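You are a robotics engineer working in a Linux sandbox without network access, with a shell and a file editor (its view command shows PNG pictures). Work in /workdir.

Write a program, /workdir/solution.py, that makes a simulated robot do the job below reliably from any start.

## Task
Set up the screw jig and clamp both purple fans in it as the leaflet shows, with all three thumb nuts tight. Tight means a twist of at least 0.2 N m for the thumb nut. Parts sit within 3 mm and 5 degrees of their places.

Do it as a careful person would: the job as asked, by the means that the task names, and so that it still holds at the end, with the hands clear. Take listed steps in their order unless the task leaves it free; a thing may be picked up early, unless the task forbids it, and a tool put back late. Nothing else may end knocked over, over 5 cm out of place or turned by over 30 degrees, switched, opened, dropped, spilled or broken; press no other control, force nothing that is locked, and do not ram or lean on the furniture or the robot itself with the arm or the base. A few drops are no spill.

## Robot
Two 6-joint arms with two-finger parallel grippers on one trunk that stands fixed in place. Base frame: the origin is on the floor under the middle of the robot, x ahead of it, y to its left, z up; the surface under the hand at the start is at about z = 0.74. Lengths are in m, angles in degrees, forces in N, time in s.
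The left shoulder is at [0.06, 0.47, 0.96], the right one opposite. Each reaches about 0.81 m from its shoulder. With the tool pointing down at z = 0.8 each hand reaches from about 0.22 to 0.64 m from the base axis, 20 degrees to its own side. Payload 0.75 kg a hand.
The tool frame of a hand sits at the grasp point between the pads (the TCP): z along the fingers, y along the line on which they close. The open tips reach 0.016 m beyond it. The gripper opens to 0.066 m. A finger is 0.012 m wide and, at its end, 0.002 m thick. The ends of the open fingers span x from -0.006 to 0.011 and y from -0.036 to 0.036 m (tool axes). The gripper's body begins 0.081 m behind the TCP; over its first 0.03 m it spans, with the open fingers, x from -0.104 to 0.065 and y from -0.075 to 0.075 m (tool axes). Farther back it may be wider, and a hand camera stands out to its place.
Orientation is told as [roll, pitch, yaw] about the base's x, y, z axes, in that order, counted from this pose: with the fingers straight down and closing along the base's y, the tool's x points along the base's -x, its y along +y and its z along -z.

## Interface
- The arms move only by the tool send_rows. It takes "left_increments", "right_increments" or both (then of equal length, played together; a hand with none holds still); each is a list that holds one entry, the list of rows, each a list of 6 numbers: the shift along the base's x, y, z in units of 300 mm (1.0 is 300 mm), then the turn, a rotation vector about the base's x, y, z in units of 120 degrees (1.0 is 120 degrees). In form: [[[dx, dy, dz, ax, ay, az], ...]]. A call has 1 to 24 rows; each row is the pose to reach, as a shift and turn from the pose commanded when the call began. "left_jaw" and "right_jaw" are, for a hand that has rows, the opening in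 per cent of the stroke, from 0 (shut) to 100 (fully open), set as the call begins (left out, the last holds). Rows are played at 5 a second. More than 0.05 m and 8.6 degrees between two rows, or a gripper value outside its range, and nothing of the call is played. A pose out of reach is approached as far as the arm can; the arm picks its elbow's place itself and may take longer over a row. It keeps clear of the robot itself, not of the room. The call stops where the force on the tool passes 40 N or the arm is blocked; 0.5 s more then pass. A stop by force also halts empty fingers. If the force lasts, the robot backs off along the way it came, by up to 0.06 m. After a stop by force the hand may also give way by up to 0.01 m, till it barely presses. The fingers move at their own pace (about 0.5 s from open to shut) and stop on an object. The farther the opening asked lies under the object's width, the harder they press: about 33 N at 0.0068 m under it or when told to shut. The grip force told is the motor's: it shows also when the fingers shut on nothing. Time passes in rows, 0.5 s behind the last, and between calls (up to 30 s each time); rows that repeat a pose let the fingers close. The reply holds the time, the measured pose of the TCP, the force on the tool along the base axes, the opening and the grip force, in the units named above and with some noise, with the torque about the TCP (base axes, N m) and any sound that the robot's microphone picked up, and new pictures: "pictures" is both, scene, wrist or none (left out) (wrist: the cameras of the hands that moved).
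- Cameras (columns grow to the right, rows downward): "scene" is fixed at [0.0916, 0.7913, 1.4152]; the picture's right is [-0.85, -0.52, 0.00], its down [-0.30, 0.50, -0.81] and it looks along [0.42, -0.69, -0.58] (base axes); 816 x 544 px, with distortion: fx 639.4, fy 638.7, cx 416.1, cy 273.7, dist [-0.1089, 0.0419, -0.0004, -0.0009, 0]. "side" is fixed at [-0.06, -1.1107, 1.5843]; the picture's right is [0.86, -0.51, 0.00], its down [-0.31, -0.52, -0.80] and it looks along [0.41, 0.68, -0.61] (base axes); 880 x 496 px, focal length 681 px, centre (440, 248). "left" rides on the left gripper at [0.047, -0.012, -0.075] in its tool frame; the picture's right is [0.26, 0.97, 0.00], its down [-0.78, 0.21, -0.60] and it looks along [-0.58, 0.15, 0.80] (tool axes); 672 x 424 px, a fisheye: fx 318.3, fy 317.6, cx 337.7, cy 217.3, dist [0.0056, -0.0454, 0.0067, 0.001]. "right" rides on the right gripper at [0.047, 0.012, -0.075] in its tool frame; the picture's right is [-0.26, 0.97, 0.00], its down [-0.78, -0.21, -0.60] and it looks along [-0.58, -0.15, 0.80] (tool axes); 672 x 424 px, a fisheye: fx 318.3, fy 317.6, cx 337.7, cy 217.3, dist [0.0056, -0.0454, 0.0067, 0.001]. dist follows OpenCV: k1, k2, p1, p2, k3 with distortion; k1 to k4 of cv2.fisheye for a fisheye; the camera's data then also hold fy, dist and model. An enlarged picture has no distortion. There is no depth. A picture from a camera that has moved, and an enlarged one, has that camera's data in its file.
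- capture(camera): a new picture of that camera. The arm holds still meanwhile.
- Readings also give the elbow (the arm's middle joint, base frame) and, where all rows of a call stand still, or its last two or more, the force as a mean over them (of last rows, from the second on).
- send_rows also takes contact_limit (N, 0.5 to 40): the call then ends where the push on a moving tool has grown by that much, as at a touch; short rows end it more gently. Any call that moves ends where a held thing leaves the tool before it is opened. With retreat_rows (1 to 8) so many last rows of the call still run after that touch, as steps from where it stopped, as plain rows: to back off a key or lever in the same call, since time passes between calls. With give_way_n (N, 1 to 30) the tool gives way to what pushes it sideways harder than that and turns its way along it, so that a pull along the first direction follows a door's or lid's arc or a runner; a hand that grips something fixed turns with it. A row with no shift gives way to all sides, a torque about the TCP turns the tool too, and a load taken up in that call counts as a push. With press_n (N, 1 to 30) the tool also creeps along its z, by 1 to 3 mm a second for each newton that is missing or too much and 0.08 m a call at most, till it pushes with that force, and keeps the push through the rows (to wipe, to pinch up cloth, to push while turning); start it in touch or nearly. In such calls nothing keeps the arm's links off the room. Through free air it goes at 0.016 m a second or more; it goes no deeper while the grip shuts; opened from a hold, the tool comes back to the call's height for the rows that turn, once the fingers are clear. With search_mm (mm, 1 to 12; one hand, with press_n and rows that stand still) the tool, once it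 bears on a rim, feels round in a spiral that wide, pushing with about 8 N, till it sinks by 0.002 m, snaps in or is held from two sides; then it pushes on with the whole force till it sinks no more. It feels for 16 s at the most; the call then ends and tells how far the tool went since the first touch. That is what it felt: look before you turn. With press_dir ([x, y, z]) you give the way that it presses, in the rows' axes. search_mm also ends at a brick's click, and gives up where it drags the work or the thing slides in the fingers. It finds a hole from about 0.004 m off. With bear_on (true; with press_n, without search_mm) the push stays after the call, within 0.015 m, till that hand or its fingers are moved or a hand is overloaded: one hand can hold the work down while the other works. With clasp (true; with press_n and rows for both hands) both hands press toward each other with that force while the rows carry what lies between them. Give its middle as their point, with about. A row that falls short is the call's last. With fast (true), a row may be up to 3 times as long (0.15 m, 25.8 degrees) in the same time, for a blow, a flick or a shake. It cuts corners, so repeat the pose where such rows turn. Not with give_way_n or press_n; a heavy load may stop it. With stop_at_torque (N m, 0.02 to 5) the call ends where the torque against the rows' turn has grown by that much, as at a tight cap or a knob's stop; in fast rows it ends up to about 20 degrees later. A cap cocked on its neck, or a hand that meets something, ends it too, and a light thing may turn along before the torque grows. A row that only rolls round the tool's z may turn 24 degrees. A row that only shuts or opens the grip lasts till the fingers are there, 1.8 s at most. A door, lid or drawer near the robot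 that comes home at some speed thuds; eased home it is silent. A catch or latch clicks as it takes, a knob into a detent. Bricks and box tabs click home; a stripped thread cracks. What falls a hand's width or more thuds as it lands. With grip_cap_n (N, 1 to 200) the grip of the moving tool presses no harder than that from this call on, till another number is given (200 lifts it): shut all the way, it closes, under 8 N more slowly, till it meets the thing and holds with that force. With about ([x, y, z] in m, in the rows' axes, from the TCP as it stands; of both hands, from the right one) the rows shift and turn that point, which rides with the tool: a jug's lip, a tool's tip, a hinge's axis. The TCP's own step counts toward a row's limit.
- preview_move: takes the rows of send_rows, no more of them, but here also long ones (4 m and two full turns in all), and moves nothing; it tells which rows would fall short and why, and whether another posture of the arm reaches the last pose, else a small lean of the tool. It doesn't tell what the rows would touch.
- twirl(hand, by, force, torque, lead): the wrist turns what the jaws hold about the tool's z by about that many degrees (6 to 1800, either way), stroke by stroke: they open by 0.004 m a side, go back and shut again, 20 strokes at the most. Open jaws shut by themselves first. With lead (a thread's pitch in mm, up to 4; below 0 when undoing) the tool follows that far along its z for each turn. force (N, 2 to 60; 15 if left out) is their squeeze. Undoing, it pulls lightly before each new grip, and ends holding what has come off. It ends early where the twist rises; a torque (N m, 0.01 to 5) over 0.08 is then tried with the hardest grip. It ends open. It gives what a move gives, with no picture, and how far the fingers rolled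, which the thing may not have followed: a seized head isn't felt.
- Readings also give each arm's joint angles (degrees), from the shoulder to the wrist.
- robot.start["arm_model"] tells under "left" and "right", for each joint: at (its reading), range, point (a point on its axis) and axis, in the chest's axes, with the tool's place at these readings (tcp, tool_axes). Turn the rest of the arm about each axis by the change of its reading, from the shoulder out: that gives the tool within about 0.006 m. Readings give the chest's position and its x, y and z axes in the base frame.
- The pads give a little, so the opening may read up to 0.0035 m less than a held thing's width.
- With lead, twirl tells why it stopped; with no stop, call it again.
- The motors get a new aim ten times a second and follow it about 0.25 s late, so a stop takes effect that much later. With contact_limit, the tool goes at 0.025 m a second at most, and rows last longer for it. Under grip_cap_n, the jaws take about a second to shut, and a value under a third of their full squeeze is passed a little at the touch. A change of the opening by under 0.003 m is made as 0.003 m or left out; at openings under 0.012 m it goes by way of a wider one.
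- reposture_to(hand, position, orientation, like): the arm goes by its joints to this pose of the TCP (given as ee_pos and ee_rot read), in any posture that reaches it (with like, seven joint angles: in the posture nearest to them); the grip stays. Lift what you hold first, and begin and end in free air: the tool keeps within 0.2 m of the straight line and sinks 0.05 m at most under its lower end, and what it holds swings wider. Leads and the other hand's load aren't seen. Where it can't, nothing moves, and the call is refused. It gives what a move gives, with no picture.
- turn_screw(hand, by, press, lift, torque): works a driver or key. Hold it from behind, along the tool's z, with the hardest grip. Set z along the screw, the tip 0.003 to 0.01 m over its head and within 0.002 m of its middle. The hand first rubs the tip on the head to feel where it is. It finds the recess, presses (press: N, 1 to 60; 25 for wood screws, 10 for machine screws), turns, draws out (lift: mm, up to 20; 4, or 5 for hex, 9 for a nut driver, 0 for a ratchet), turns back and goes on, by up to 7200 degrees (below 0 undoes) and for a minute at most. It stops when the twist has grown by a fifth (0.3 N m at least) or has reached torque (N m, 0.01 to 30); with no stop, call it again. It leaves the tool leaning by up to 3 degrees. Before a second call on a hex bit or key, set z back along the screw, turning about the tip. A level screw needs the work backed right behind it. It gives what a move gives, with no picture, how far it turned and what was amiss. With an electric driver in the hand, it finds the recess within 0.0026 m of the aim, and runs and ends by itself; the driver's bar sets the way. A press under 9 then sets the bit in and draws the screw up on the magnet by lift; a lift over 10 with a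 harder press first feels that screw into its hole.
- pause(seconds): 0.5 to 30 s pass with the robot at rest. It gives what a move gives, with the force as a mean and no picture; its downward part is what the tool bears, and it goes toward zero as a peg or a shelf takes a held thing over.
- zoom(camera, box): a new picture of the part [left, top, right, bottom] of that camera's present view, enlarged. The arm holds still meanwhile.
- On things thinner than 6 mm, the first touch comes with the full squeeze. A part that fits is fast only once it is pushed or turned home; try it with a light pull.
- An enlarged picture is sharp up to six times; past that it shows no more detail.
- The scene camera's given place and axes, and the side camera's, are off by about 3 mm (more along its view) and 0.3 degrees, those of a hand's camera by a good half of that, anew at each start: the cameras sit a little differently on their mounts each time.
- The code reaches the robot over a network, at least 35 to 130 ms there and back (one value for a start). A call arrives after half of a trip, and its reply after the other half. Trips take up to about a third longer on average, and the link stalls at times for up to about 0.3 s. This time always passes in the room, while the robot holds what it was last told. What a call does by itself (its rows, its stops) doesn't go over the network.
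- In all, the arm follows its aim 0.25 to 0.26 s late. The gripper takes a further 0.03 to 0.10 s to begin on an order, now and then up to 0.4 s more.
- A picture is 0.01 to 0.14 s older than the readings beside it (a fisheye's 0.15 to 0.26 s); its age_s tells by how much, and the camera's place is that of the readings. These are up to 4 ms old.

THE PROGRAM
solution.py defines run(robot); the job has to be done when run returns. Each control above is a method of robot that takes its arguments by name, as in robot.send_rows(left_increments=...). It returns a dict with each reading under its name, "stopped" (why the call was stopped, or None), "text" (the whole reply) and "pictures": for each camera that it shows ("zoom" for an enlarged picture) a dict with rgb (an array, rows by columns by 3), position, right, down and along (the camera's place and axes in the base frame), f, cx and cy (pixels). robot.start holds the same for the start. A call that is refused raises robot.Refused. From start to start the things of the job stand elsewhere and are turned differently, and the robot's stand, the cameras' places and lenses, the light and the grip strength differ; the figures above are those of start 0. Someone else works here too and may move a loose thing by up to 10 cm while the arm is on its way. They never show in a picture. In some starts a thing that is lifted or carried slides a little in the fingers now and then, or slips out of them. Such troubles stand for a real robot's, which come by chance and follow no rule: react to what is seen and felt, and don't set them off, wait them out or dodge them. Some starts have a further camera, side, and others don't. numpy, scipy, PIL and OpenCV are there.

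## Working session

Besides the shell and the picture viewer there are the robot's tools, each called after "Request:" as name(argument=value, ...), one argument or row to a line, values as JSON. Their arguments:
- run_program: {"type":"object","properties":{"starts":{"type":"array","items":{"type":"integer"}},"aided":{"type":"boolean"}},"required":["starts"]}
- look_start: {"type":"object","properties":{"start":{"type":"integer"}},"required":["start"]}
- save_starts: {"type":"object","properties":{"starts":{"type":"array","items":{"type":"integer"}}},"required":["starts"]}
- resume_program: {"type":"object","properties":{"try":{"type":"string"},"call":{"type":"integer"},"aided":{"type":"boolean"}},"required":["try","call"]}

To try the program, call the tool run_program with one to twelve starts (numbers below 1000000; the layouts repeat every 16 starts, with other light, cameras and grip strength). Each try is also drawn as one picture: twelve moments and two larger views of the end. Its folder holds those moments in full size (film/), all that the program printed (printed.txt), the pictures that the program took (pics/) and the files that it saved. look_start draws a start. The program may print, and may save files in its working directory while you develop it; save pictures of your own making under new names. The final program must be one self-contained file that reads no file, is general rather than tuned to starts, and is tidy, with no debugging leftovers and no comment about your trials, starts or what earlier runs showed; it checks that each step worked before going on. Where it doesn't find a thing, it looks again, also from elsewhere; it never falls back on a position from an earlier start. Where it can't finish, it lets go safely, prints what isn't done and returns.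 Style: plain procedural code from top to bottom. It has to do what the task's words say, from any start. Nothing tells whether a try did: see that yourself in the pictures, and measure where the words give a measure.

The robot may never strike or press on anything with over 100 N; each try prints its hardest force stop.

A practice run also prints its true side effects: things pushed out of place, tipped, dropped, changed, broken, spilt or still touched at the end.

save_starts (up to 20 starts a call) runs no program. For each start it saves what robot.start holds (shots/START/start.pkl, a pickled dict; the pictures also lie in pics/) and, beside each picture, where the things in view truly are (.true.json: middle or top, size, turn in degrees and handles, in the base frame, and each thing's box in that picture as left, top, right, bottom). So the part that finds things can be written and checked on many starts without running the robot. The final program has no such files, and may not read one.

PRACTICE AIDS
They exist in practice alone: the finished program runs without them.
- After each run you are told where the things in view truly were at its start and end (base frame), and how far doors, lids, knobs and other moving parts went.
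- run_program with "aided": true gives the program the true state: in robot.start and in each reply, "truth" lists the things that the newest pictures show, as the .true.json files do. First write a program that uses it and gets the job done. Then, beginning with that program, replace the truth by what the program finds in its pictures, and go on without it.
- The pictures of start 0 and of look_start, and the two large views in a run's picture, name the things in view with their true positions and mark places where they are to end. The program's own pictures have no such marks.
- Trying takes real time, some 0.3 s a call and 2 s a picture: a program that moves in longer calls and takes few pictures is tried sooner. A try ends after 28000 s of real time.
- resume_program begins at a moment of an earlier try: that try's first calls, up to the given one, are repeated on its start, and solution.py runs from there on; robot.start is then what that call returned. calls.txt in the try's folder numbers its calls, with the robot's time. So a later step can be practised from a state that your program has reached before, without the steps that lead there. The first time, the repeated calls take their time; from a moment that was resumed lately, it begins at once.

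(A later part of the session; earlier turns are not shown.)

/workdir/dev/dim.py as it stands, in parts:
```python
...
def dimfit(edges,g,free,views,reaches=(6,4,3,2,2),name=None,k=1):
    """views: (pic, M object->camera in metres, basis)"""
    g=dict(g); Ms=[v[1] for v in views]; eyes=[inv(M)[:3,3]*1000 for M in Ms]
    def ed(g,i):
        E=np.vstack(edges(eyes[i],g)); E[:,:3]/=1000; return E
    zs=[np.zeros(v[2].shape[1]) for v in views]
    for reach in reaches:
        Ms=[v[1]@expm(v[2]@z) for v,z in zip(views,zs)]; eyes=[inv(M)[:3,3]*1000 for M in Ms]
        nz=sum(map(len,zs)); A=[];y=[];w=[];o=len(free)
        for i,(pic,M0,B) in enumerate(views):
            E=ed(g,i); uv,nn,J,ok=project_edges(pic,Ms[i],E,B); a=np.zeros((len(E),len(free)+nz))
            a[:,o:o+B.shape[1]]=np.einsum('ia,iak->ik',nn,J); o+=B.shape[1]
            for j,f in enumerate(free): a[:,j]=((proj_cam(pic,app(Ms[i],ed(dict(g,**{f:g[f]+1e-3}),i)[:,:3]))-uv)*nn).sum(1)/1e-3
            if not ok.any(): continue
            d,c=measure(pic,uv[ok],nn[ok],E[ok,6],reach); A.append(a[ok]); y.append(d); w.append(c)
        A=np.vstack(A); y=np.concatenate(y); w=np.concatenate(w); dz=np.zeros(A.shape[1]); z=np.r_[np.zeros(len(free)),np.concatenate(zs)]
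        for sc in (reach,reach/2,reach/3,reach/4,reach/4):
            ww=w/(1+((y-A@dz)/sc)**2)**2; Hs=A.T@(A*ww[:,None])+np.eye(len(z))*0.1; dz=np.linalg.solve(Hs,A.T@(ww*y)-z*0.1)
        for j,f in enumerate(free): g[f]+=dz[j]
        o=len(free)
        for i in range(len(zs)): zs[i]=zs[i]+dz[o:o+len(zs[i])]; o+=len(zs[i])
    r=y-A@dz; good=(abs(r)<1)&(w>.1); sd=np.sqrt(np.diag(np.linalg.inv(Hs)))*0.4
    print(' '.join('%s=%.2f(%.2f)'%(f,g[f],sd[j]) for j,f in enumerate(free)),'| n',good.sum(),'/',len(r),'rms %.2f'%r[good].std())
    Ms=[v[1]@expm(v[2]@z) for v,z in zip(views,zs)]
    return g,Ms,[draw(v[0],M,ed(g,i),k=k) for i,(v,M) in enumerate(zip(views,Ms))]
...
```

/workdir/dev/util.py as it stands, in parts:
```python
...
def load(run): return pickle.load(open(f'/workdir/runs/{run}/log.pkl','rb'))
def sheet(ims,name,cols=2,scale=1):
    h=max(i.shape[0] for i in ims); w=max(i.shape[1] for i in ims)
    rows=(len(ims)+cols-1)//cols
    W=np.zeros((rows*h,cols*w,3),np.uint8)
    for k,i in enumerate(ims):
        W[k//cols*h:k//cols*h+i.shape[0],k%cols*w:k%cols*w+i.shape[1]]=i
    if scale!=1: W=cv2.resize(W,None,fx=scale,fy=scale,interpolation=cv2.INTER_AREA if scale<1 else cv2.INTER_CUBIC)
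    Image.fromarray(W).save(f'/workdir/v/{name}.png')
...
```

View /workdir/v/a.png

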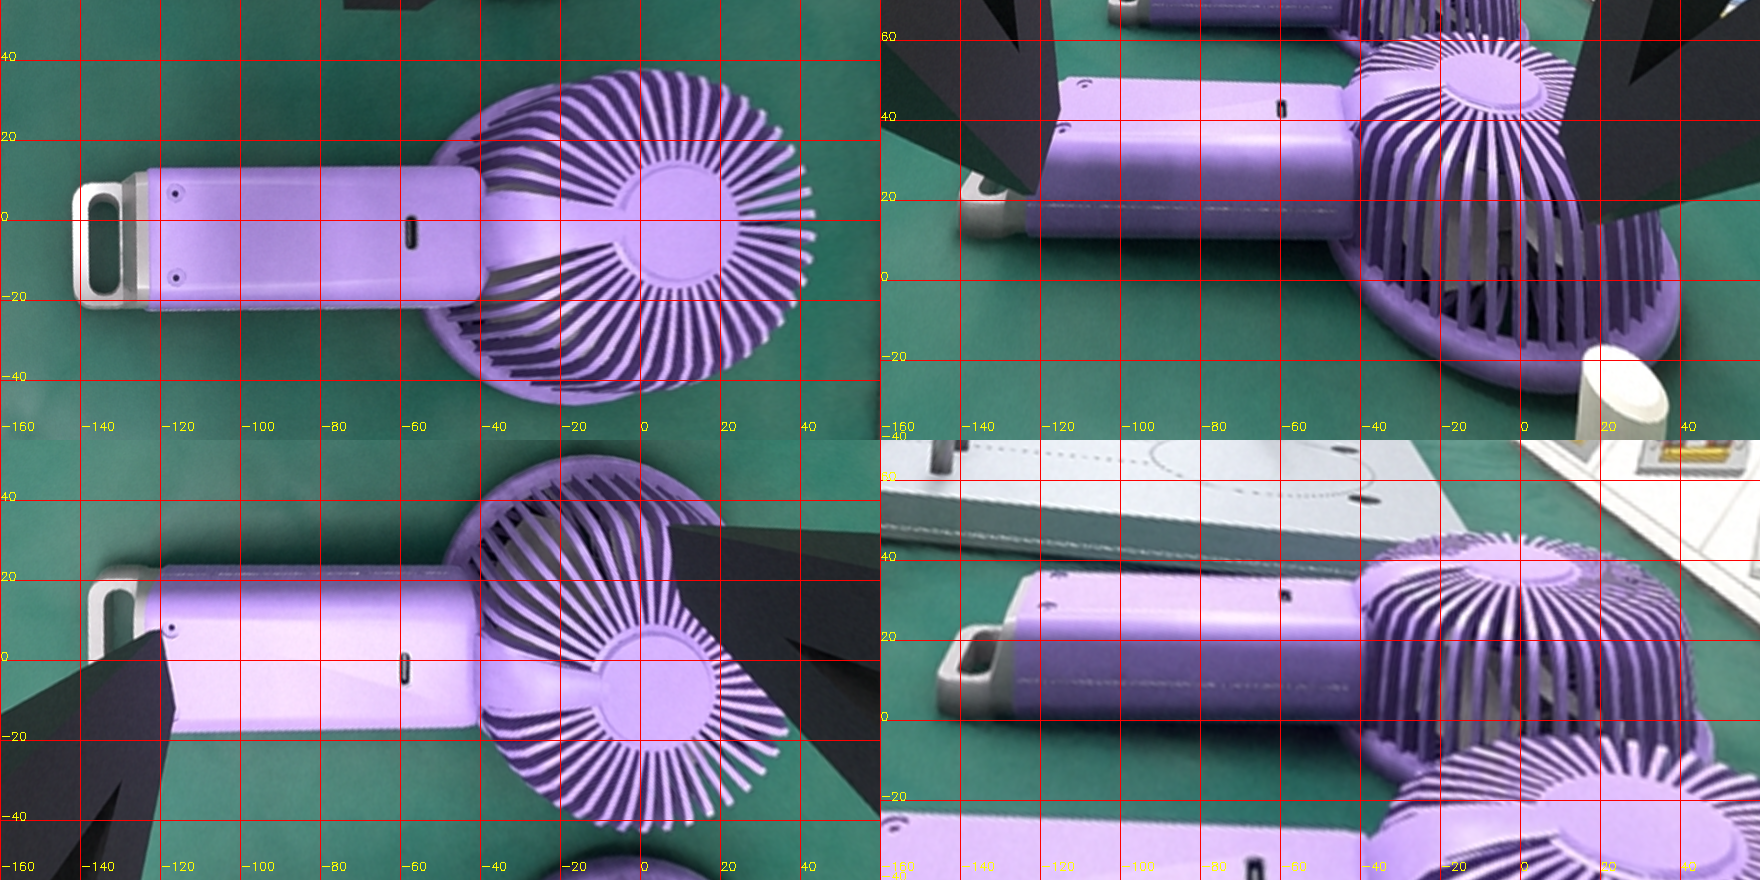

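```bash
cd /workdir
mkdir -p src; cat > src/10_geometry.py <<'E'
"""Sets up the screw jig and clamps both fans in it, in the order of the leaflet.

Lengths are in millimetres and poses are 4 x 4 matrices. Both arms are calibrated against the
jig plate. Every part is then located with a hand camera, picked, measured again in the fingers,
put in its place and checked there.
"""
import itertools

import cv2
import numpy as np
from scipy import ndimage
from scipy.spatial import ConvexHull
from scipy.spatial.transform import Rotation

# ---------------------------------------------------------------- poses

UP = np.array([0.0, 0.0, 1.0])
norm = np.linalg.norm


def make_pose(axes, place):
    pose = np.eye(4)
    pose[:3, :3], pose[:3, 3] = axes, place
    return pose


def shift(x, y, z):
    return make_pose(np.eye(3), (x, y, z))


def turn(axis, degrees):
    """A turn about x, y or z."""
    i, j = {'x': (1, 2), 'y': (2, 0), 'z': (0, 1)}[axis]
    pose = np.eye(4)
    pose[i, i] = pose[j, j] = np.cos(np.radians(degrees))
    pose[j, i] = np.sin(np.radians(degrees))
    pose[i, j] = -pose[j, i]
    return pose


def invert(pose):
    return make_pose(pose[:3, :3].T, -pose[:3, 3] @ pose[:3, :3])


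def apply(pose, points):
    return np.asarray(points, float) @ pose[:3, :3].T + pose[:3, 3]


def from_twist(twist, centre=np.zeros(3)):
    """The motion that turns about centre by twist[3:] (degrees) and shifts by twist[:3]."""
    axes = Rotation.from_rotvec(twist[3:], degrees=True).as_matrix()
    return make_pose(axes, twist[:3] + centre - axes @ centre)


def to_twist(motion, centre=np.zeros(3)):
    return np.r_[apply(motion, centre) - centre, Rotation.from_matrix(motion[:3, :3]).as_rotvec(degrees=True)]


def difference(goal, pose):
    """The shift and turn, in the room's axes, that bring pose to goal."""
    return to_twist(goal @ invert(pose), pose[:3, 3])


def angle_between(a, b):
    return np.degrees(np.arccos(np.clip(a @ b / norm(a) / norm(b), -1, 1)))


def bearing(vector):
    return np.degrees(np.arctan2(vector[1], vector[0]))


def wrap(degrees):
    return (degrees + 180) % 360 - 180

E
cat > src/20_shapes.py <<'E'

# ---------------------------------------------------------------- shapes
# A shape is a union of convex solids. Each row of its 'edges' holds a point, the edge's
# direction, the normals of the two faces that meet there, and the edge's sort.

SOFT, SHARP, PRINTED = 0, 1, 2
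SIDES = 64


def box(xs, ys, zs):
    return np.array(list(itertools.product(xs, ys, zs)), float)


def lathe(profile, x=0, y=0):
    """A round solid from (radius, height) pairs."""
    a = np.arange(SIDES) * 2 * np.pi / SIDES
    return np.vstack([np.c_[x + r * np.cos(a), y + r * np.sin(a), np.full(SIDES, z)] for r, z in profile])


def post(x, y, radius, height):
    return lathe([(radius, 0), (radius, height - 1), (radius - 1, height)], x, y)


def rounded_bar(xs, half_width, z0, z1, radius):
    a = (np.arange(SIDES) + 0.5) * 2 * np.pi / SIDES
    y = radius * np.cos(a) + np.sign(np.cos(a)) * (half_width - radius)
    z = radius * np.sin(a) + np.where(np.sin(a) > 0, z1 - radius, z0 + radius)
    return np.vstack([np.c_[np.full(SIDES, x), y, z] for x in xs])


def stroke(corners, sort=SHARP, facing=1):
    """Marks along a chain of points on a level face."""
    a, b = np.array(corners[:-1], float), np.array(corners[1:], float)
    return np.c_[a, b, np.tile([0, 0, facing, 0, 0, facing, sort], (len(a), 1))]


def circle(x, y, z, radius, sort=SHARP, facing=1):
    points = lathe([(radius, z)], x, y)
    return stroke(np.vstack([points, points[:1]]), sort, facing)


def bores(places, height):
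    return [circle(x, y, z, r, facing=f) for x, y, r in places for z, f in ((0, -1), (height, 1))]


def hull_edges(points):
    hull = ConvexHull(points)
    face, k = np.divmod(np.arange(hull.simplices.size), 3)
    other = hull.neighbors[face, k]
    n1, n2 = hull.equations[face, :3], hull.equations[other, :3]
    bend = (n1 * n2).sum(1)
    ends = [points[hull.simplices[face, (k + i) % 3]] for i in (1, 2)]
    return np.c_[ends[0], ends[1], n1, n2, bend < 0.85][(face < other) & (bend < 0.99999)]


def sample_edges(edges, step):
    length = norm(edges[:, 3:6] - edges[:, :3], axis=1)
    count = np.ceil(length / step).astype(int)
    share = np.concatenate([(np.arange(n) + 0.5) / n for n in count])[:, None]
    rows = np.repeat(edges, count, axis=0)
    along = rows[:, 3:6] - rows[:, :3]
    return np.c_[rows[:, :3] + share * along, along / np.repeat(length, count)[:, None], rows[:, 6:]]


def depth_outside(planes, points):
    """How far the points lie outside a solid (below zero: inside)."""
    return (points @ planes[:, :3].T + planes[:, 3]).max(-1)


def make_shape(colour, solids, marks=(), step=0.5):
    coarse = [solid[::4] if len(solid) > SIDES else solid for solid in solids]
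    planes = [np.unique(ConvexHull(solid).equations.round(5), axis=0) for solid in coarse]
    edges = [sample_edges(mark, step) for mark in marks]
    for i, solid in enumerate(solids):
        rows = sample_edges(hull_edges(solid), step)
        for other in planes[:i] + planes[i + 1:]:
            rows = rows[depth_outside(other, rows[:, :3]) > 0.05]
        edges.append(rows)
    edges = np.vstack(edges)
    corners = np.vstack(coarse)
    cloud = np.vstack([corners] + [sample_edges(hull_edges(solid), 3)[:, :3] for solid in coarse])
    cloud = cloud[np.unique((cloud / 1.5).round(), axis=0, return_index=True)[1]]
    low, high = corners.min(0), corners.max(0)
    return {'colour': colour, 'planes': planes, 'cloud': cloud, 'low': low, 'high': high,
            'edges': edges[np.random.default_rng(0).permutation(len(edges))],
            'middle': (low + high) / 2, 'radius': norm(corners - (low + high) / 2, axis=1).max(),
            'balls': [(solid.mean(0), norm(solid - solid.mean(0), axis=1).max()) for solid in coarse]}


def plate_shape():
    solids = [box((-145, 145), (-125, 125), (-16, 0)), post(0, 55, 4, 64.7), post(0, 69, 2, 49.5)]
    marks = []
    for side in (-1, 1):
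        solids += [post(118 * side, -61.5, 4, 57), post(37.8 * side, -61.5, 3, 12),
                   post(86.2 * side, -61.5, 3, 12), post(75 * side, -96.5, 3, 12)]
        x = 62.1 * side + 0.35
        marks += [circle(24.7 * side, 92.3, 0, 6.3), circle(99.3 * side, 92.3, 0, 6.3), circle(x, 55, 0, 44.7, PRINTED),
                  stroke([(x - 17.9, 12, 0), (x - 17.9, -87, 0), (x + 17.9, -87, 0), (x + 17.9, 12, 0)], PRINTED)]
    return make_shape('white', solids, marks, 1)


def fan_shape():
    """The head's middle is the origin; the handle lies along -x."""
    solids = [lathe([(44.2, 0), (45.5, 1.5), (46, 3.5), (45.5, 5.5), (44.2, 7)]),
              lathe([(41.5, 7), (41, 22), (39.5, 28), (35.5, 33.5), (28, 38), (15, 42.2)]),
              rounded_bar((-124, -38), 18, 5.5, 31, 6), rounded_bar((-143, -124), 16.5, 13, 23.5, 4)]
    marks = [circle(-116.5, y, 31, 0.5, PRINTED) for y in (-10.5, 10.5)]
    return make_shape('purple', solids, marks + [stroke([(-58, -3, 31), (-58, 3, 31)], PRINTED)], 1)


def finger_shape(side):
    """The inner face of the tip lies at y = 0."""
    def section(z, xs, ys):
        return box(xs, np.multiply(ys, side), (z,))
    knuckle = section(-39, (-23.6, 22), (5, 23))
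    root = section(-52, (-30, 30), (6, 26))
    return make_shape('black', [np.vstack([section(13, (-2.8, 7.8), (0, 2)), knuckle]),
                                np.vstack([knuckle, root, section(-62, (-29, 28), (6, 26))]),
                                box((-21, 21), (6 * side, 26 * side), (-80, -62))])


def palm_shape(side):
    """Rail, wrist and the two blocks that stand out from the hand."""
    return make_shape('black', [box((-24, 24), (-76, 76), (-106, -78)), box((-32, 32), (-28, 28), (-215, -106)),
                                box((24, 66), (-12 * side - 14, -12 * side + 14), (-100, -73)),
                                box((-112, -32), (-23, 23), (-142, -96))], step=20)


SHAPES = {
    'plate': plate_shape(),
    'leaflet': make_shape('white', [box((-150, 150), (-210, 210), (-3, 0))], step=3),
    'rack': make_shape('blue', [box((-87.5, 87.5), (-35, 35), (0, 12))], step=1),
    'pin': make_shape('white', [lathe([(4.8, 0), (6, 1.2), (6, 38.8), (4.8, 40)])]),
    'saddle': make_shape('orange', [box((-30, -18.7), (-11, 11), (0, 17.6)), box((18.7, 30), (-11, 11), (0, 17.6)),
                                    box((-18.7, 18.7), (-11, 11), (0, 5.5))],
                         bores([(-24.2, 0, 3.35), (24.2, 0, 3.35)], 17.6)),
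    'tail stop': make_shape('yellow', [box((-90, 90), (-8, 8), (0, 19.6))], bores([(-75, 0, 3.4), (75, 0, 3.4)], 19.6)),
    'fan': fan_shape(),
    'sleeve': make_shape('white', [lathe([(10, 0), (10, 32.5)])]),
    'bridge': make_shape('blue', [box((-133, 133), (-15, 15), (0, 10))],
                         bores([(x * s, 0, r) for x, r in ((118, 4.3), (72.5, 4.6), (51.5, 4.6)) for s in (-1, 1)], 10)),
    'bush': make_shape('brass', [lathe([(3.9, 0), (4.4, 0.5), (4.4, 9.5)]), lathe([(7.5, 9.5), (7.5, 19.5)])],
                       [circle(0, 0, 19.5, 4.95)]),
    'clamp bar': make_shape('red', [box((-80, 80), (-21, 21), (0, 8))], bores([(0, 0, 4.5), (0, 14, 2.7), (0, -14, 2.7)], 8)),
    'nut': make_shape('black', [lathe([(9, 0), (9, 6.8)]), lathe([(14.15, 6.8), (14.15, 18)])], [circle(0, 0, 18, 4.3)]),
    'finger+': finger_shape(1), 'finger-': finger_shape(-1),
    'left palm': palm_shape(1), 'right palm': palm_shape(-1),
}


def thing_at(kind, pose):
    return {'kind': kind, 'pose': pose}


def middle(thing):
    return apply(thing['pose'], SHAPES[thing['kind']]['middle'])


def hand_things(hand, tool, gap):
    return [thing_at('finger+', tool @ shift(0, gap / 2, 0)), thing_at('finger-', tool @ shift(0, -gap / 2, 0)),
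            thing_at(hand + ' palm', tool)]


def clearance(movers, things, enough=15.0):
    """The least distance between two groups of things, up to enough."""
    least = enough
    for mover, thing in itertools.product(movers, things):
        if norm(middle(mover) - middle(thing)) > SHAPES[mover['kind']]['radius'] + SHAPES[thing['kind']]['radius'] + least:
            continue
        for a, b in ((mover, thing), (thing, mover)):
            shape = SHAPES[b['kind']]
            points = apply(invert(b['pose']) @ a['pose'], SHAPES[a['kind']]['cloud'])
            points = points[((points > shape['low'] - least) & (points < shape['high'] + least)).all(1)]
            if len(points):
                least = min(least, *(depth_outside(planes, points).min() for planes in shape['planes']))
        if least < 0:
            break
    return least


def first_hit(eye, points, things, swell=-0.3):
    """Where the lines of sight to the points first meet a thing: 0 at the eye, 1 at the point."""
    nearest = np.full(len(points), np.inf)
    for thing in things:
        shape, inward = SHAPES[thing['kind']], invert(thing['pose'])
        start = apply(inward, eye)
        rays = apply(inward, points) - start
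        units = rays / norm(rays, axis=1)[:, None]
        for planes, (centre, radius) in zip(shape['planes'], shape['balls']):
            ahead = units @ (centre - start)
            close = np.flatnonzero(((centre - start) ** 2).sum() - np.maximum(ahead, 0) ** 2 < (radius + 1) ** 2)
            if len(close):
                rate = rays[close] @ planes[:, :3].T + 1e-12
                cross = (swell - planes[:, :3] @ start - planes[:, 3]) / rate
                enter, leave = np.where(rate < 0, cross, 0).max(1), np.where(rate > 0, cross, np.inf).min(1)
                nearest[close] = np.minimum(nearest[close], np.where(enter < leave, enter, np.inf))
    return nearest

E
cat > src/30_vision.py <<'E'

# ---------------------------------------------------------------- fitting shapes to pictures
# A view is a picture with its camera's pose in the room and the hand's own shapes.

HUES = {'red': (-20, 13, 0.28), 'orange': (10, 43, 0.28), 'yellow': (36, 72, 0.2), 'brass': (24, 122, 0.26),
        'blue': (204, 238, 0.25), 'purple': (248, 315, 0.16), 'table': (135, 182, 0.24)}
RANDOM = np.random.default_rng(0)


def project(view, points):
    x, y, z = np.moveaxis(apply(invert(view['pose']), points), -1, 0)
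    if view.get('model') == 'fisheye':
        radius = np.hypot(x, y) + 1e-9
        off_axis = np.minimum(np.arctan2(radius, z), 1.3)
        scale = off_axis * np.polyval([*view['dist'][3::-1], 1], off_axis ** 2) / radius
    else:
        scale = 1 / np.maximum(z, 1)
    return np.stack([x * scale * view['f'] + view['cx'], y * scale * view.get('fy', view['f']) + view['cy']], -1)


def sight_lines(view, pixels):
    """Unit vectors in the room's axes."""
    flat = (pixels - np.array([view['cx'], view['cy']])) / [view['f'], view.get('fy', view['f'])]
    radius = norm(flat, axis=-1, keepdims=True) + 1e-9
    off_axis = np.arctan(radius)
    if view.get('model') == 'fisheye':
        for _ in range(8):
            off_axis = np.minimum(radius / np.polyval([*view['dist'][3::-1], 1], off_axis ** 2), 1.3)
    return np.concatenate([flat / radius * np.sin(off_axis), np.cos(off_axis)], -1) @ view['pose'][:3, :3].T


def on_level(view, pixels, height):
    eye, lines = view['pose'][:3, 3], sight_lines(view, pixels)
    return eye + lines * (height - eye[2]) / np.minimum(lines[..., 2:], -0.01)


def in_picture(view, pixels):
    inside = ((pixels > 4) & (pixels < np.array(view['rgb'].shape[1::-1]) - 5)).all(-1)
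    if view.get('model') == 'fisheye':
        inside &= norm(pixels - [view['cx'], view['cy']], axis=-1) < 0.98 * view['f']
    return inside


def lookup(image, pixels):
    columns = np.clip(pixels[..., 0] + 0.5, 0, image.shape[1] - 1).astype(int)
    return image[np.clip(pixels[..., 1] + 0.5, 0, image.shape[0] - 1).astype(int), columns]


def tint(view, colour):
    """For each pixel, how far it has this colour (0 to 1)."""
    def above(values, limit, width):
        return np.clip((values - limit) / width + 0.5, 0, 1)
    smooth = cv2.GaussianBlur(view['rgb'].astype(np.float32) / 255, (0, 0), 0.8)
    hue, saturation, value = cv2.split(cv2.cvtColor(smooth, cv2.COLOR_RGB2HSV))
    if colour == 'white':
        return above(-saturation, -0.21, 0.08) * above(value, 0.33, 0.12)
    if colour == 'black':
        return above(-saturation * value, -0.065, 0.03) * above(-value, -0.55, 0.1)
    low, high, least = HUES[colour]
    off = np.abs(wrap(hue - (low + high) / 2))
    return above(-off, (low - high) / 2, 6) * above(saturation + 0.5 * np.maximum(value - 0.85, 0), least, 0.08)


def pixel_rates(view, points):
    """The points' pixels, and how these change as the points move along x, y and z."""
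    pixels = project(view, points)
    return pixels, np.stack([(project(view, points + 0.01 * axis) - pixels) / 0.01 for axis in np.eye(3)], -1)


def outline(view, things, others, spacing=3):
    """The edges of the things that the view should show: point, direction, way out of the silhouette, sort."""
    eye, rows = view['pose'][:3, 3], []
    for thing in things:
        edges, axes = SHAPES[thing['kind']]['edges'], thing['pose'][:3, :3]
        to_eye = apply(invert(thing['pose']), eye) - edges[:, :3]
        front1, front2 = (edges[:, 6:9] * to_eye).sum(1) > 0, (edges[:, 9:12] * to_eye).sum(1) > 0
        shown = (front1 != front2) | (front1 & (edges[:, 12] != SOFT))
        edges, contour = edges[shown], (front1 != front2)[shown, None]
        outward = contour * (edges[:, 6:9] + edges[:, 9:12]) @ axes.T
        rows.append(np.c_[apply(thing['pose'], edges[:, :3]), edges[:, 3:6] @ axes.T, outward, edges[:, 12]])
    rows = np.vstack(rows)
    rows = rows[np.argsort(~rows[:, 6:9].any(1), kind='stable')]
    pixels = project(view, rows[:, :3])
    kept = np.flatnonzero(in_picture(view, pixels))
    rows = rows[kept[np.unique(pixels[kept] // spacing @ [1, 1000], return_index=True)[1]]]
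    hiders = [other for other in view['hand'] if all(other is not thing for thing in things)]
    rows = rows[(first_hit(eye, rows[:, :3], things + others) > 1) & (first_hit(eye, rows[:, :3], hiders, 0.7) > 1)]
    across = np.cross(rows[:, 3:6], rows[:, :3] - eye)
    across *= (np.sign((across * rows[:, 6:9]).sum(1)) / (norm(across, axis=1) + 1e-9))[:, None]
    rows[:, 6:9] = across * np.isinf(first_hit(eye, rows[:, :3] + 0.8 * across, things))[:, None]
    return rows


def linearise(view, rows, centre, basis):
    """Pixels, normals and silhouette sides of the edges, and how the pixels follow each twist of the basis."""
    pixels, rates = pixel_rates(view, rows[:, :3])
    normals = np.einsum('nij,nj->ni', rates, rows[:, 3:6])[:, ::-1] * [-1, 1]
    normals /= norm(normals, axis=1)[:, None] + 1e-9
    sides = np.sign(np.einsum('ni,nij,nj->n', normals, rates, rows[:, 6:9]))
    motions = basis[:3].T + np.cross(np.radians(basis[3:].T), (rows[:, :3] - centre)[:, None])
    return pixels, normals, sides, np.einsum('nij,nkj->nik', rates, motions)


def moved(things, motion):
    return [thing_at(thing['kind'], motion @ thing['pose']) for thing in things]


def cue_maps(view, colour, low, high, scale):
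    """Directed edge strength and colour slope in a part of the picture."""
    crop = cv2.resize(view['rgb'][low[1]:high[1], low[0]:high[0]], None, fx=scale, fy=scale, interpolation=cv2.INTER_AREA)
    smooth = cv2.GaussianBlur(np.sqrt(crop.astype(np.float32) + 12) * 20, (0, 0), 0.8)
    gx, gy = cv2.Sobel(smooth, cv2.CV_32F, 1, 0) / 8, cv2.Sobel(smooth, cv2.CV_32F, 0, 1) / 8
    cos2, sin2 = (gx * gx - gy * gy).mean(2), (2 * gx * gy).mean(2)
    strength = 3 * (np.hypot(cos2, sin2) + 25)
    share = tint({'rgb': crop}, colour)
    return cv2.merge([cos2 / strength, sin2 / strength,
                      cv2.Sobel(share, cv2.CV_32F, 1, 0) / -8, cv2.Sobel(share, cv2.CV_32F, 0, 1) / -8])


def search(view, things, others, centre, basis):
    """A random search that narrows down on the best agreement of edges and colour."""
    guess, spread, maps = np.zeros(basis.shape[1]), np.eye(basis.shape[1]), None
    for step in range(9):
        motion = from_twist(basis @ guess, centre)
        if step % 3 == 0:
            rows = outline(view, moved(things, motion), others)
            rows, drawn_at = rows[RANDOM.permutation(len(rows))[:240]], motion
        if len(rows) < 8:
            break
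        now = motion @ invert(drawn_at)
        edges = np.c_[apply(now, rows[:, :3]), rows[:, 3:6] @ now[:3, :3].T, rows[:, 6:9] @ now[:3, :3].T]
        pixels, normals, sides, rates = linearise(view, edges, apply(motion, centre), basis)
        doubt = np.sqrt(np.mean(np.einsum('ni,nik,kl,njl,nj->n', normals, rates, spread, rates, normals)))
        if maps is None:
            low = np.maximum(pixels.min(0) - 4 * doubt - 15, 0).astype(int)
            scale = min(1, max(0.3, 9 / doubt))
            maps = cue_maps(view, SHAPES[things[0]['kind']]['colour'], low, (pixels.max(0) + 4 * doubt + 15).astype(int), scale)
        blur = np.clip(0.45 * doubt * scale, 0.7, 12)
        weights = np.c_[normals[:, 0] ** 2 - normals[:, 1] ** 2, 2 * normals.prod(1), normals * sides[:, None]]
        tries = RANDOM.standard_normal((600, len(guess))) @ np.linalg.cholesky(spread).T
        tries[0] = 0
        places = (pixels - low + 0.5 + np.tensordot(tries, rates, (1, 2))) * scale - 0.5
        places = places.astype(np.float32)
        cues = cv2.remap(cv2.GaussianBlur(maps, (0, 0), blur), places[..., 0], places[..., 1], cv2.INTER_LINEAR)
        scores = cues.reshape(600, -1) @ weights.ravel() * (1 + blur) / len(rows) - 0.004 * ((guess + tries) ** 2).sum(1)
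        best = tries[np.argsort(-scores)[:20]]
        guess = guess + best[0]
        spread = 0.6 * (best - best[0]).T @ (best - best[0]) / 20 + 0.05 * spread
    return guess


def edge_offsets(view, pixels, normals, printed, reach):
    """How far along each normal the nearest clear edge or printed line lies, and how clear it is."""
    steps = np.arange(-2 * reach - 8, 2 * reach + 9) / 2
    profiles = 0
    for side in (-1, 0, 1):
        places = (pixels + side * normals[:, ::-1] * [1, -1])[:, None] + steps[:, None] * normals[:, None]
        places = places.astype(np.float32)
        profiles = profiles + cv2.remap(view['rgb'], places[..., 0], places[..., 1], cv2.INTER_LINEAR,
                                        borderMode=cv2.BORDER_REPLICATE) / 3
    grey = profiles.mean(2)
    ridge = 6 * ndimage.gaussian_filter1d(grey, 2, 1, 2) - np.abs(ndimage.gaussian_filter1d(grey, 2, 1, 1))
    slope = 2 * np.sqrt((ndimage.gaussian_filter1d(profiles, 1.4, 1, 1) ** 2).mean(2))
    strength = np.where(printed[:, None], ridge, slope)
    before, here, after = strength[:, 5:-7], strength[:, 6:-6], strength[:, 7:-5]
    scores = ((here >= before) & (here > after) & (here > 2.5)) * np.sqrt(np.abs(here)) * np.exp(-(steps[6:-6] / reach) ** 2)
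    pick = np.arange(len(pixels)), scores.argmax(1)
    a, b, c = before[pick], here[pick], after[pick]
    return steps[6:-6][pick[1]] + 0.25 * (a - c) / np.minimum(a - 2 * b + c, -1e-6), (scores[pick] > 0) * b * b / (b * b + 36)


def fit(view, things, others, doubts):
    """Moves the things together, within the doubts, till their edges lie on the picture's.

    The doubts are pairs of a frame and six standard deviations along and about its axes.
    """
    centre, columns = middle(things[0]), []
    for frame, sigmas in doubts:
        for twist in np.diag(sigmas):
            columns.append(to_twist(frame @ from_twist(twist / 100) @ invert(frame), centre) * 100)
    axes, sizes, _ = np.linalg.svd(np.array(columns).T, full_matrices=False)
    basis = axes * sizes
    guess = search(view, things, others, centre, basis)
    result = {'motion': np.eye(4), 'share': 0.0, 'count': 0}
    for reach in (6, 4, 3, 2, 2):
        motion = from_twist(basis @ guess, centre)
        rows = outline(view, moved(things, motion), others)
        if len(rows) < 8:
            return result
        pixels, normals, _, rates = linearise(view, rows, apply(motion, centre), basis)
        offsets, clear = edge_offsets(view, pixels, normals, rows[:, 9] == PRINTED, reach)
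        rates, change = np.einsum('ni,nik->nk', normals, rates), np.zeros(6)
        for width in np.array([0.7, 0.5, 0.35, 0.35]) * reach:
            weights = clear / (1 + ((offsets - rates @ change) / width) ** 2) ** 2
            knowledge = rates.T @ (rates * weights[:, None])
            change = np.linalg.solve(knowledge + np.eye(6), rates.T @ (weights * offsets) - guess)
        guess = guess + change
    agree = (np.abs(offsets - rates @ change) < 1) & (clear > 0.2)
    motion = from_twist(basis @ guess, centre)
    return {'motion': motion, 'share': agree.mean(), 'count': agree.sum(), 'surprise': norm(guess),
            'centre': apply(motion, centre), 'covariance': basis @ np.linalg.inv(knowledge + np.eye(6)) @ basis.T}


def overlap(view, thing, others):
    """How well the thing's silhouette matches its colour in the picture, and how much of it is in view."""
    shape, eye = SHAPES[thing['kind']], view['pose'][:3, 3]
    corners = project(view, apply(thing['pose'], shape['cloud']))
    low, high = corners.min(0), corners.max(0)
    rim = 3 + 0.15 * (high - low).min()
    pixels = np.stack(np.meshgrid(*np.linspace(low - rim, high + rim, 48).T), -1).reshape(-1, 2)
    points = eye + sight_lines(view, pixels)
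    own = first_hit(eye, points, [thing], 0)
    covered = np.isfinite(own)
    free = in_picture(view, pixels) & np.isinf(first_hit(eye, points, view['hand'], 1))
    if (covered & free).sum() < 20:
        return 0.0, 0.0
    alike = [other for other in others if SHAPES[other['kind']]['colour'] == shape['colour']]
    free &= np.where(covered, first_hit(eye, points, others) >= own, np.isinf(first_hit(eye, points, alike, 1)))
    near = ndimage.binary_dilation(covered.reshape(48, 48), iterations=5).ravel()
    coloured = lookup(tint(view, shape['colour']), pixels) > 0.5
    match = (covered & coloured & free).sum() / max(1, ((covered | coloured & near) & free).sum())
    return match, (covered & free).sum() / covered.sum()

E
cat > dev/lib.py <<'E'
import sys,time,json,glob,os; sys.path.insert(0,'/workdir/dev')
from util import *
for f in sorted(glob.glob('/workdir/src/*.py')): exec(compile(open(f).read(),f,'exec'))
np.set_printoptions(precision=2,suppress=True,linewidth=200)
def overlay(view,things,others=(),k=1,im=None,col=None,spacing=3):
    im=cv2.resize(view['rgb'],None,fx=k,fy=k,interpolation=cv2.INTER_CUBIC) if im is None else im
    rows=outline(view,list(things),list(others),spacing)
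    for (u,v),r in zip((project(view,rows[:,:3])+0.5)*k-0.5,rows): cv2.circle(im,(int(u*16),int(v*16)),9,col or ((255,0,0) if r[6:9].any() else (255,0,255)),-1,cv2.LINE_AA,4)
    return im
def campose_mm(pic):
    U,_,V=np.linalg.svd(np.array([pic['right'],pic['down'],pic['along']]).T); return make_pose(U@V,np.array(pic['position'])*1000)
def readpose(r,h): return make_pose(Rotation.from_euler('xyz',r[h+'_ee_rot'],degrees=True).as_matrix()@np.diag([-1,1,-1]),np.array(r[h+'_ee_pos'])*1000)
E
cat > dev/t2.py <<'E'
t0=__import__('time').time()
exec(open('dev/lib.py').read())
print(time.time()-t0,{k:(len(s['edges']),len(s['cloud']),sum(map(len,s['planes']))) for k,s in SHAPES.items()})
L=load('004_start0'); ims=[]
for d in L:
    for h,pic in d['pics'].items():
        if h not in ('left','right') or d['tag'][0]=='jig': continue
        tool=readpose(d,h); view=dict(pic,pose=campose_mm(pic),hand=hand_things(h,tool,66)); pl=thing_at('plate',shift(495,0,758)@turn('z',-90))
        t0=time.time(); rs=[fit(view,[pl],[],[(tool@shift(0,0,-50),[7,7,7,3,3,3])]) for k in range(3)]
        print(h,[(r['count'],round(r['share'],2)) for r in rs],'%.2f'%((time.time()-t0)/3))
        im=overlay(view,moved([pl],max(rs,key=lambda r:r['count'])['motion'])); 
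        ims.append(overlay(view,view['hand'][:2],im=im,col=(0,255,255)))
sheet([ims[i] for i in (0,3,6,20)],'a',2,1.3)
E
python dev/t2.py
```

```text
0.9234001636505127 {'plate': (24772, 2566, 346), 'leaflet': (964, 972, 6), 'rack': (1028, 356, 6), 'pin': (5760, 336, 50), 'saddle': (1248, 224, 18), 'tail stop': (1984, 300, 6), 'fan': (13621, 2180, 184), 'sleeve': (4416, 256, 18), 'bridge': (3216, 420, 6), 'bush': (3008, 216, 52), 'clamp bar': (2064, 292, 6), 'nut': (2944, 272, 36), 'finger+': (1545, 395, 23), 'finger-': (1545, 395, 23), 'left palm': (143, 1020, 24), 'right palm': (143, 1020, 24)}
right [(0, 0.0), (0, 0.0), (0, 0.0)] 0.01
left [(0, 0.0), (0, 0.0), (0, 0.0)] 0.01
left [(0, 0.0), (0, 0.0), (0, 0.0)] 0.01
left [(0, 0.0), (0, 0.0), (0, 0.0)] 0.01
left [(0, 0.0), (0, 0.0), (0, 0.0)] 0.01
left [(0, 0.0), (0, 0.0), (0, 0.0)] 0.01
left [(0, 0.0), (0, 0.0), (0, 0.0)] 0.01
left [(0, 0.0), (0, 0.0), (0, 0.0)] 0.01
left [(0, 0.0), (0, 0.0), (0, 0.0)] 0.01
left [(0, 0.0), (0, 0.0), (0, 0.0)] 0.01
left [(0, 0.0), (0, 0.0), (0, 0.0)] 0.01
left [(0, 0.0), (0, 0.0), (0, 0.0)] 0.01
left [(0, 0.0), (0, 0.0), (0, 0.0)] 0.01
left [(0, 0.0), (0, 0.0), (0, 0.0)] 0.01
left [(0, 0.0), (0, 0.0), (0, 0.0)] 0.01
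left [(0, 0.0), (0, 0.0), (0, 0.0)] 0.01
left [(0, 0.0), (0, 0.0), (0, 0.0)] 0.01
right [(0, 0.0), (0, 0.0), (0, 0.0)] 0.01
right [(0, 0.0), (0, 0.0), (0, 0.0)] 0.01
right [(0, 0.0), (0, 0.0), (0, 0.0)] 0.01
right [(0, 0.0), (0, 0.0), (0, 0.0)] 0.01
right [(0, 0.0), (0, 0.0), (0, 0.0)] 0.01
right [(0, 0.0), (0, 0.0), (0, 0.0)] 0.01
right [(0, 0.0), (0, 0.0), (0, 0.0)] 0.01
right [(0, 0.0), (0, 0.0), (0, 0.0)] 0.01
right [(0, 0.0), (0, 0.0), (0, 0.0)] 0.01
right [(0, 0.0), (0, 0.0), (0, 0.0)] 0.01
right [(0, 0.0), (0, 0.0), (0, 0.0)] 0.01
right [(0, 0.0), (0, 0.0), (0, 0.0)] 0.01
right [(0, 0.0), (0, 0.0), (0, 0.0)] 0.01
right [(0, 0.0), (0, 0.0), (0, 0.0)] 0.01
right [(0, 0.0), (0, 0.0), (0, 0.0)] 0.01
```

View /workdir/v/a.png

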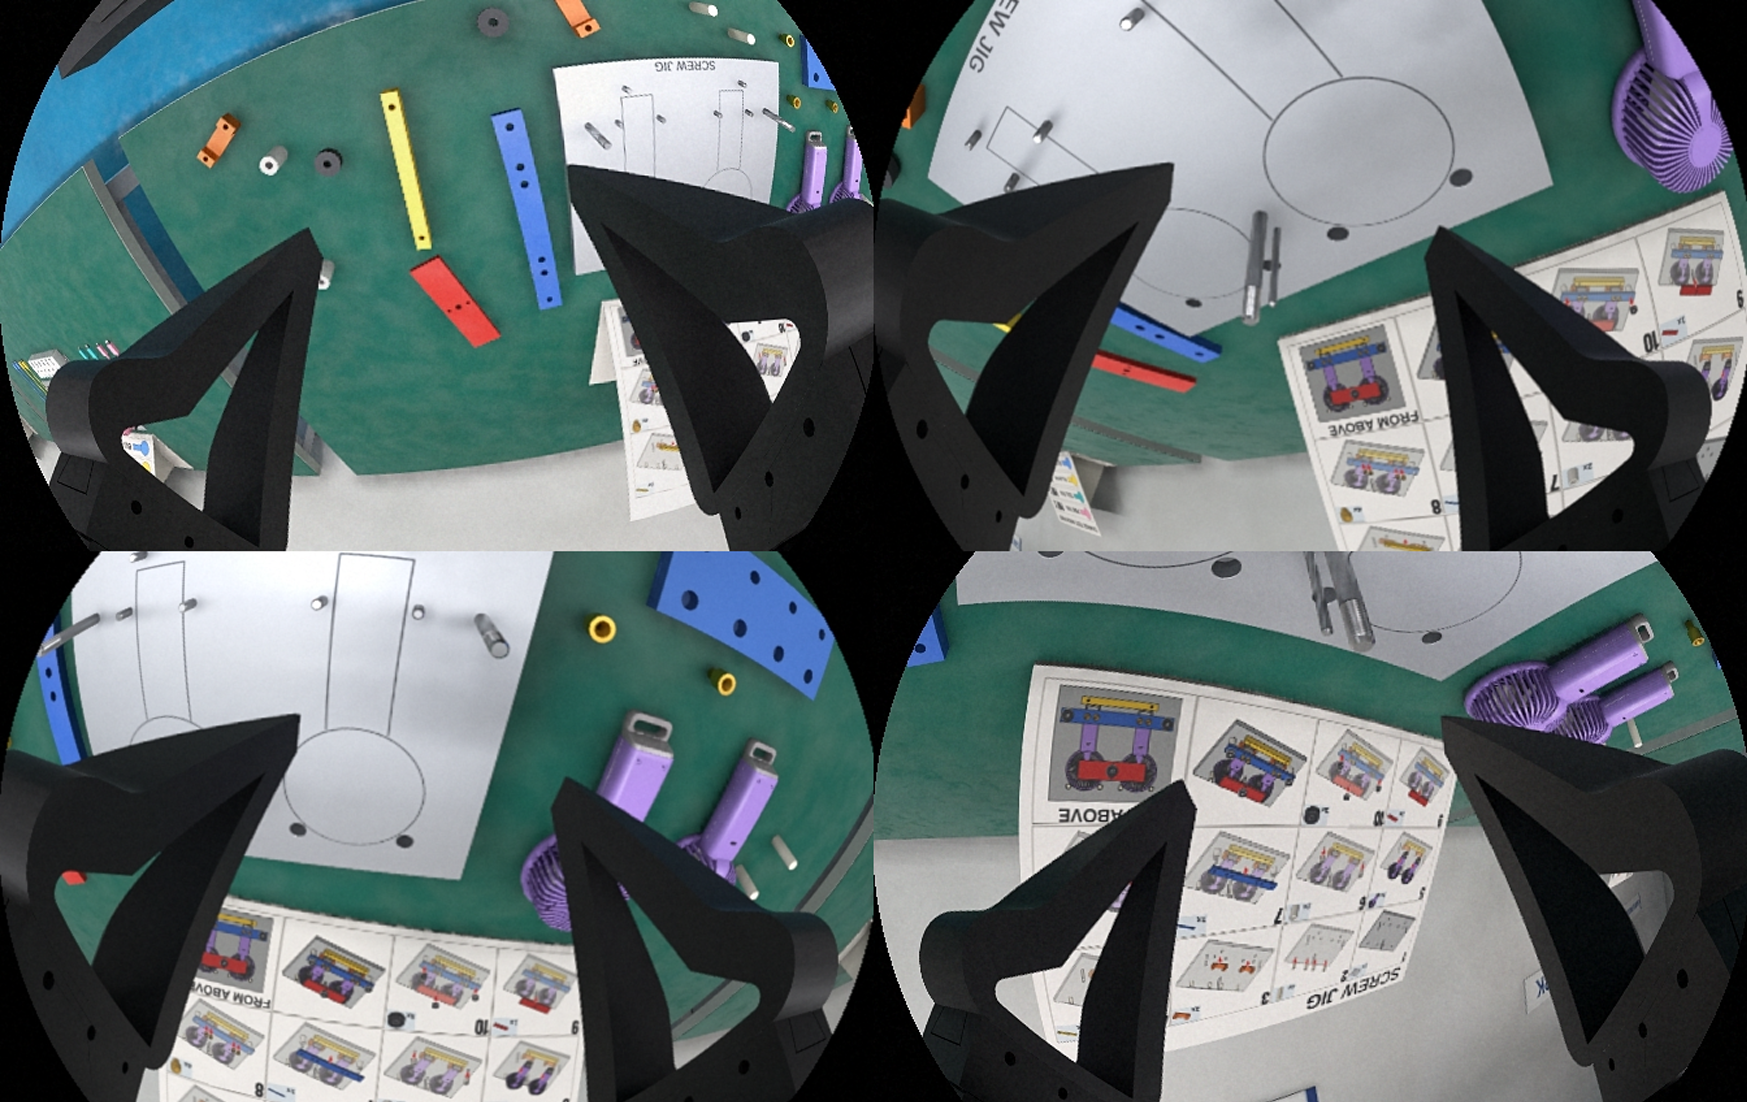

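```bash
cd /workdir; cat >> dev/lib.py <<'E'
from scipy.spatial import cKDTree
def shapefit(build,g,free,cases,nz,reaches=(8,6,4,3,2,2),prior=0.05):
    """build(g) sets SHAPES; cases(z) -> list of (view, things, others)"""
    g=dict(g); z=np.zeros(nz)
    def model(g,z):
        build(g); out=[]
        for view,things,others in cases(z):
            rows=outline(view,things,others,1); px,nn,_,_=linearise(view,rows,np.zeros(3),np.eye(6)[:,:1]); out.append((px,nn,rows[:,9]))
        return out
    def resid(ms,meas):
        r=[]
        for (px,nn,_),(P,N,w,P0) in zip(ms,meas):
            f=lambda p,n:np.c_[p,8*(n[:,0]**2-n[:,1]**2),16*n.prod(1)]
            d,j=cKDTree(f(px,nn)).query(f(P0,N)); r.append(np.where(d<2.5,((P-px[j])*nn[j]).sum(1)*np.sign((nn[j]*N).sum(1)),np.nan))
        return np.concatenate(r)
    for reach in reaches:
        ms=model(g,z); meas=[]
        for (view,_,_),(px,nn,k) in zip(cases(z),ms):
            o,w=edge_offsets(view,px[::3],nn[::3],k[::3]==2,reach); meas.append((px[::3]+o[:,None]*nn[::3],nn[::3],w,px[::3]))
        y=resid(ms,meas); w=np.concatenate([m[2] for m in meas])
        A=[(y-resid(model(dict(g,**{f:g[f]+0.05}),z),meas))/0.05 for f in free]
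        build(g); b0=build; build=lambda g:None
        A+=[(y-resid(model(g,z+0.03*e),meas))/0.03 for e in np.eye(nz)]; build=b0
        A=np.array(A).T; ok=np.isfinite(A).all(1)&(np.abs(A).max(1)<25); A,y,w=A[ok],y[ok],w[ok]; d=np.zeros(A.shape[1]); z0=np.r_[np.zeros(len(free)),z]
        for sc in (reach,reach/2,reach/3,reach/3):
            ww=w/(1+((y-A@d)/sc)**2)**2; H=A.T@(A*ww[:,None])+np.eye(len(d))*np.r_[[3]*len(free),[prior]*nz]; d=np.linalg.solve(H,A.T@(ww*y)-prior*z0)
        for j,f in enumerate(free): g[f]+=d[j]
        z=z+d[len(free):]
    r=y-A@d; good=(abs(r)<1)&(w>.2); build(g)
    print(' '.join('%s=%.2f'%(f,g[f]) for f in free),'| n',good.sum(),'/',len(r),'rms %.2f'%r[good].std())
    return g,z
def mount0(h):
    s=1 if h=='left' else -1
    U,_,V=np.linalg.svd(np.array([[0.2555*s,-0.776,-0.5767],[0.9668,0.2052*s,0.1522*s],[0,-0.5964,0.8027]])); return make_pose(U@V,[47,-12.4*s,-75.5])
E
cat > dev/t3.py <<'E'
exec(open('dev/lib.py').read())
L=load('008_start0')
J=[(l['tag'][1],list(l['pics'].values())[0],L[i-(l['tag'][0][0]=='jawz')][l['tag'][1]+'_grip_width']*1000) for i,l in enumerate(L) if l['tag'][0][:1] in(('jaw',),('jawz',)) and l['tag'][0][1]>0]
J=[(h,p,{66:66,46:46.2,26:26.4,10:9.9}[round(g)]) for h,p,g in J]
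def build(g):
    for s,n in ((1,'finger+'),(-1,'finger-')):
        sec=lambda z,xs,ys:box(xs,np.multiply(ys,s),(z,))
        SHAPES[n]=make_shape('black',[np.vstack([sec(13,(g['x0'],g['x1']),(g['y0'],g['y0']+g['t'])),sec(-30,(g['X0'],g['X1']),(g['Y0'],g['Y1']))])])
        e=SHAPES[n]['edges']; SHAPES[n]['edges']=e[e[:,2]>-25]
def cases(z):
    return [(dict(p,pose=from_twist(z[6*(h=='right'):][:6]*[1,1,1,.02,.02,.02],mount0(h)[:3,3])@mount0(h),hand=[]),hand_things(h,np.eye(4),g)[:2],[]) for h,p,g in J]
g=dict(x0=-2.8,x1=7.8,y0=0,t=2,X0=-20,X1=19.5,Y0=4.1,Y1=19.4); build(g)
z=np.zeros(12)
for h in ('left','right'):
    v,t,o=[c for c,j in zip(cases(z),J) if j[0]==h][2]; r=fit(v,t,o,[(mount0(h),[2,2,2,.01,.01,.01])]); print(r['share'],to_twist(invert(r['motion']))); z[6*(h=='right'):][:3]=-r['motion'][:3,3]
z1=z.copy()
g,z=shapefit(build,g,['x0','y0','t','X0','X1','Y0','Y1'],lambda z:cases(z+z1),12,(12,10,8,6,4,3,2,2)); z=z+z1; print(z)
sheet([overlay(*c,spacing=5) for c in [cases(z)[i] for i in (0,3,5,8)]],'a',2,1.2)
E
python dev/t3.py
```

```text
0.4061302681992337 [-1.52  2.66  5.19  0.   -0.   -0.  ]
0.4669260700389105 [-0.61 -0.32  3.6  -0.    0.    0.  ]
x0=-2.13 y0=-0.21 t=1.53 X0=-17.22 X1=16.40 Y0=3.96 Y1=20.44 | n 1312 / 1647 rms 0.38
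[-1.05  2.4   0.33 -8.61  1.78  4.27 -0.03 -0.3  -1.83 -2.86 -1.52  0.07]
```

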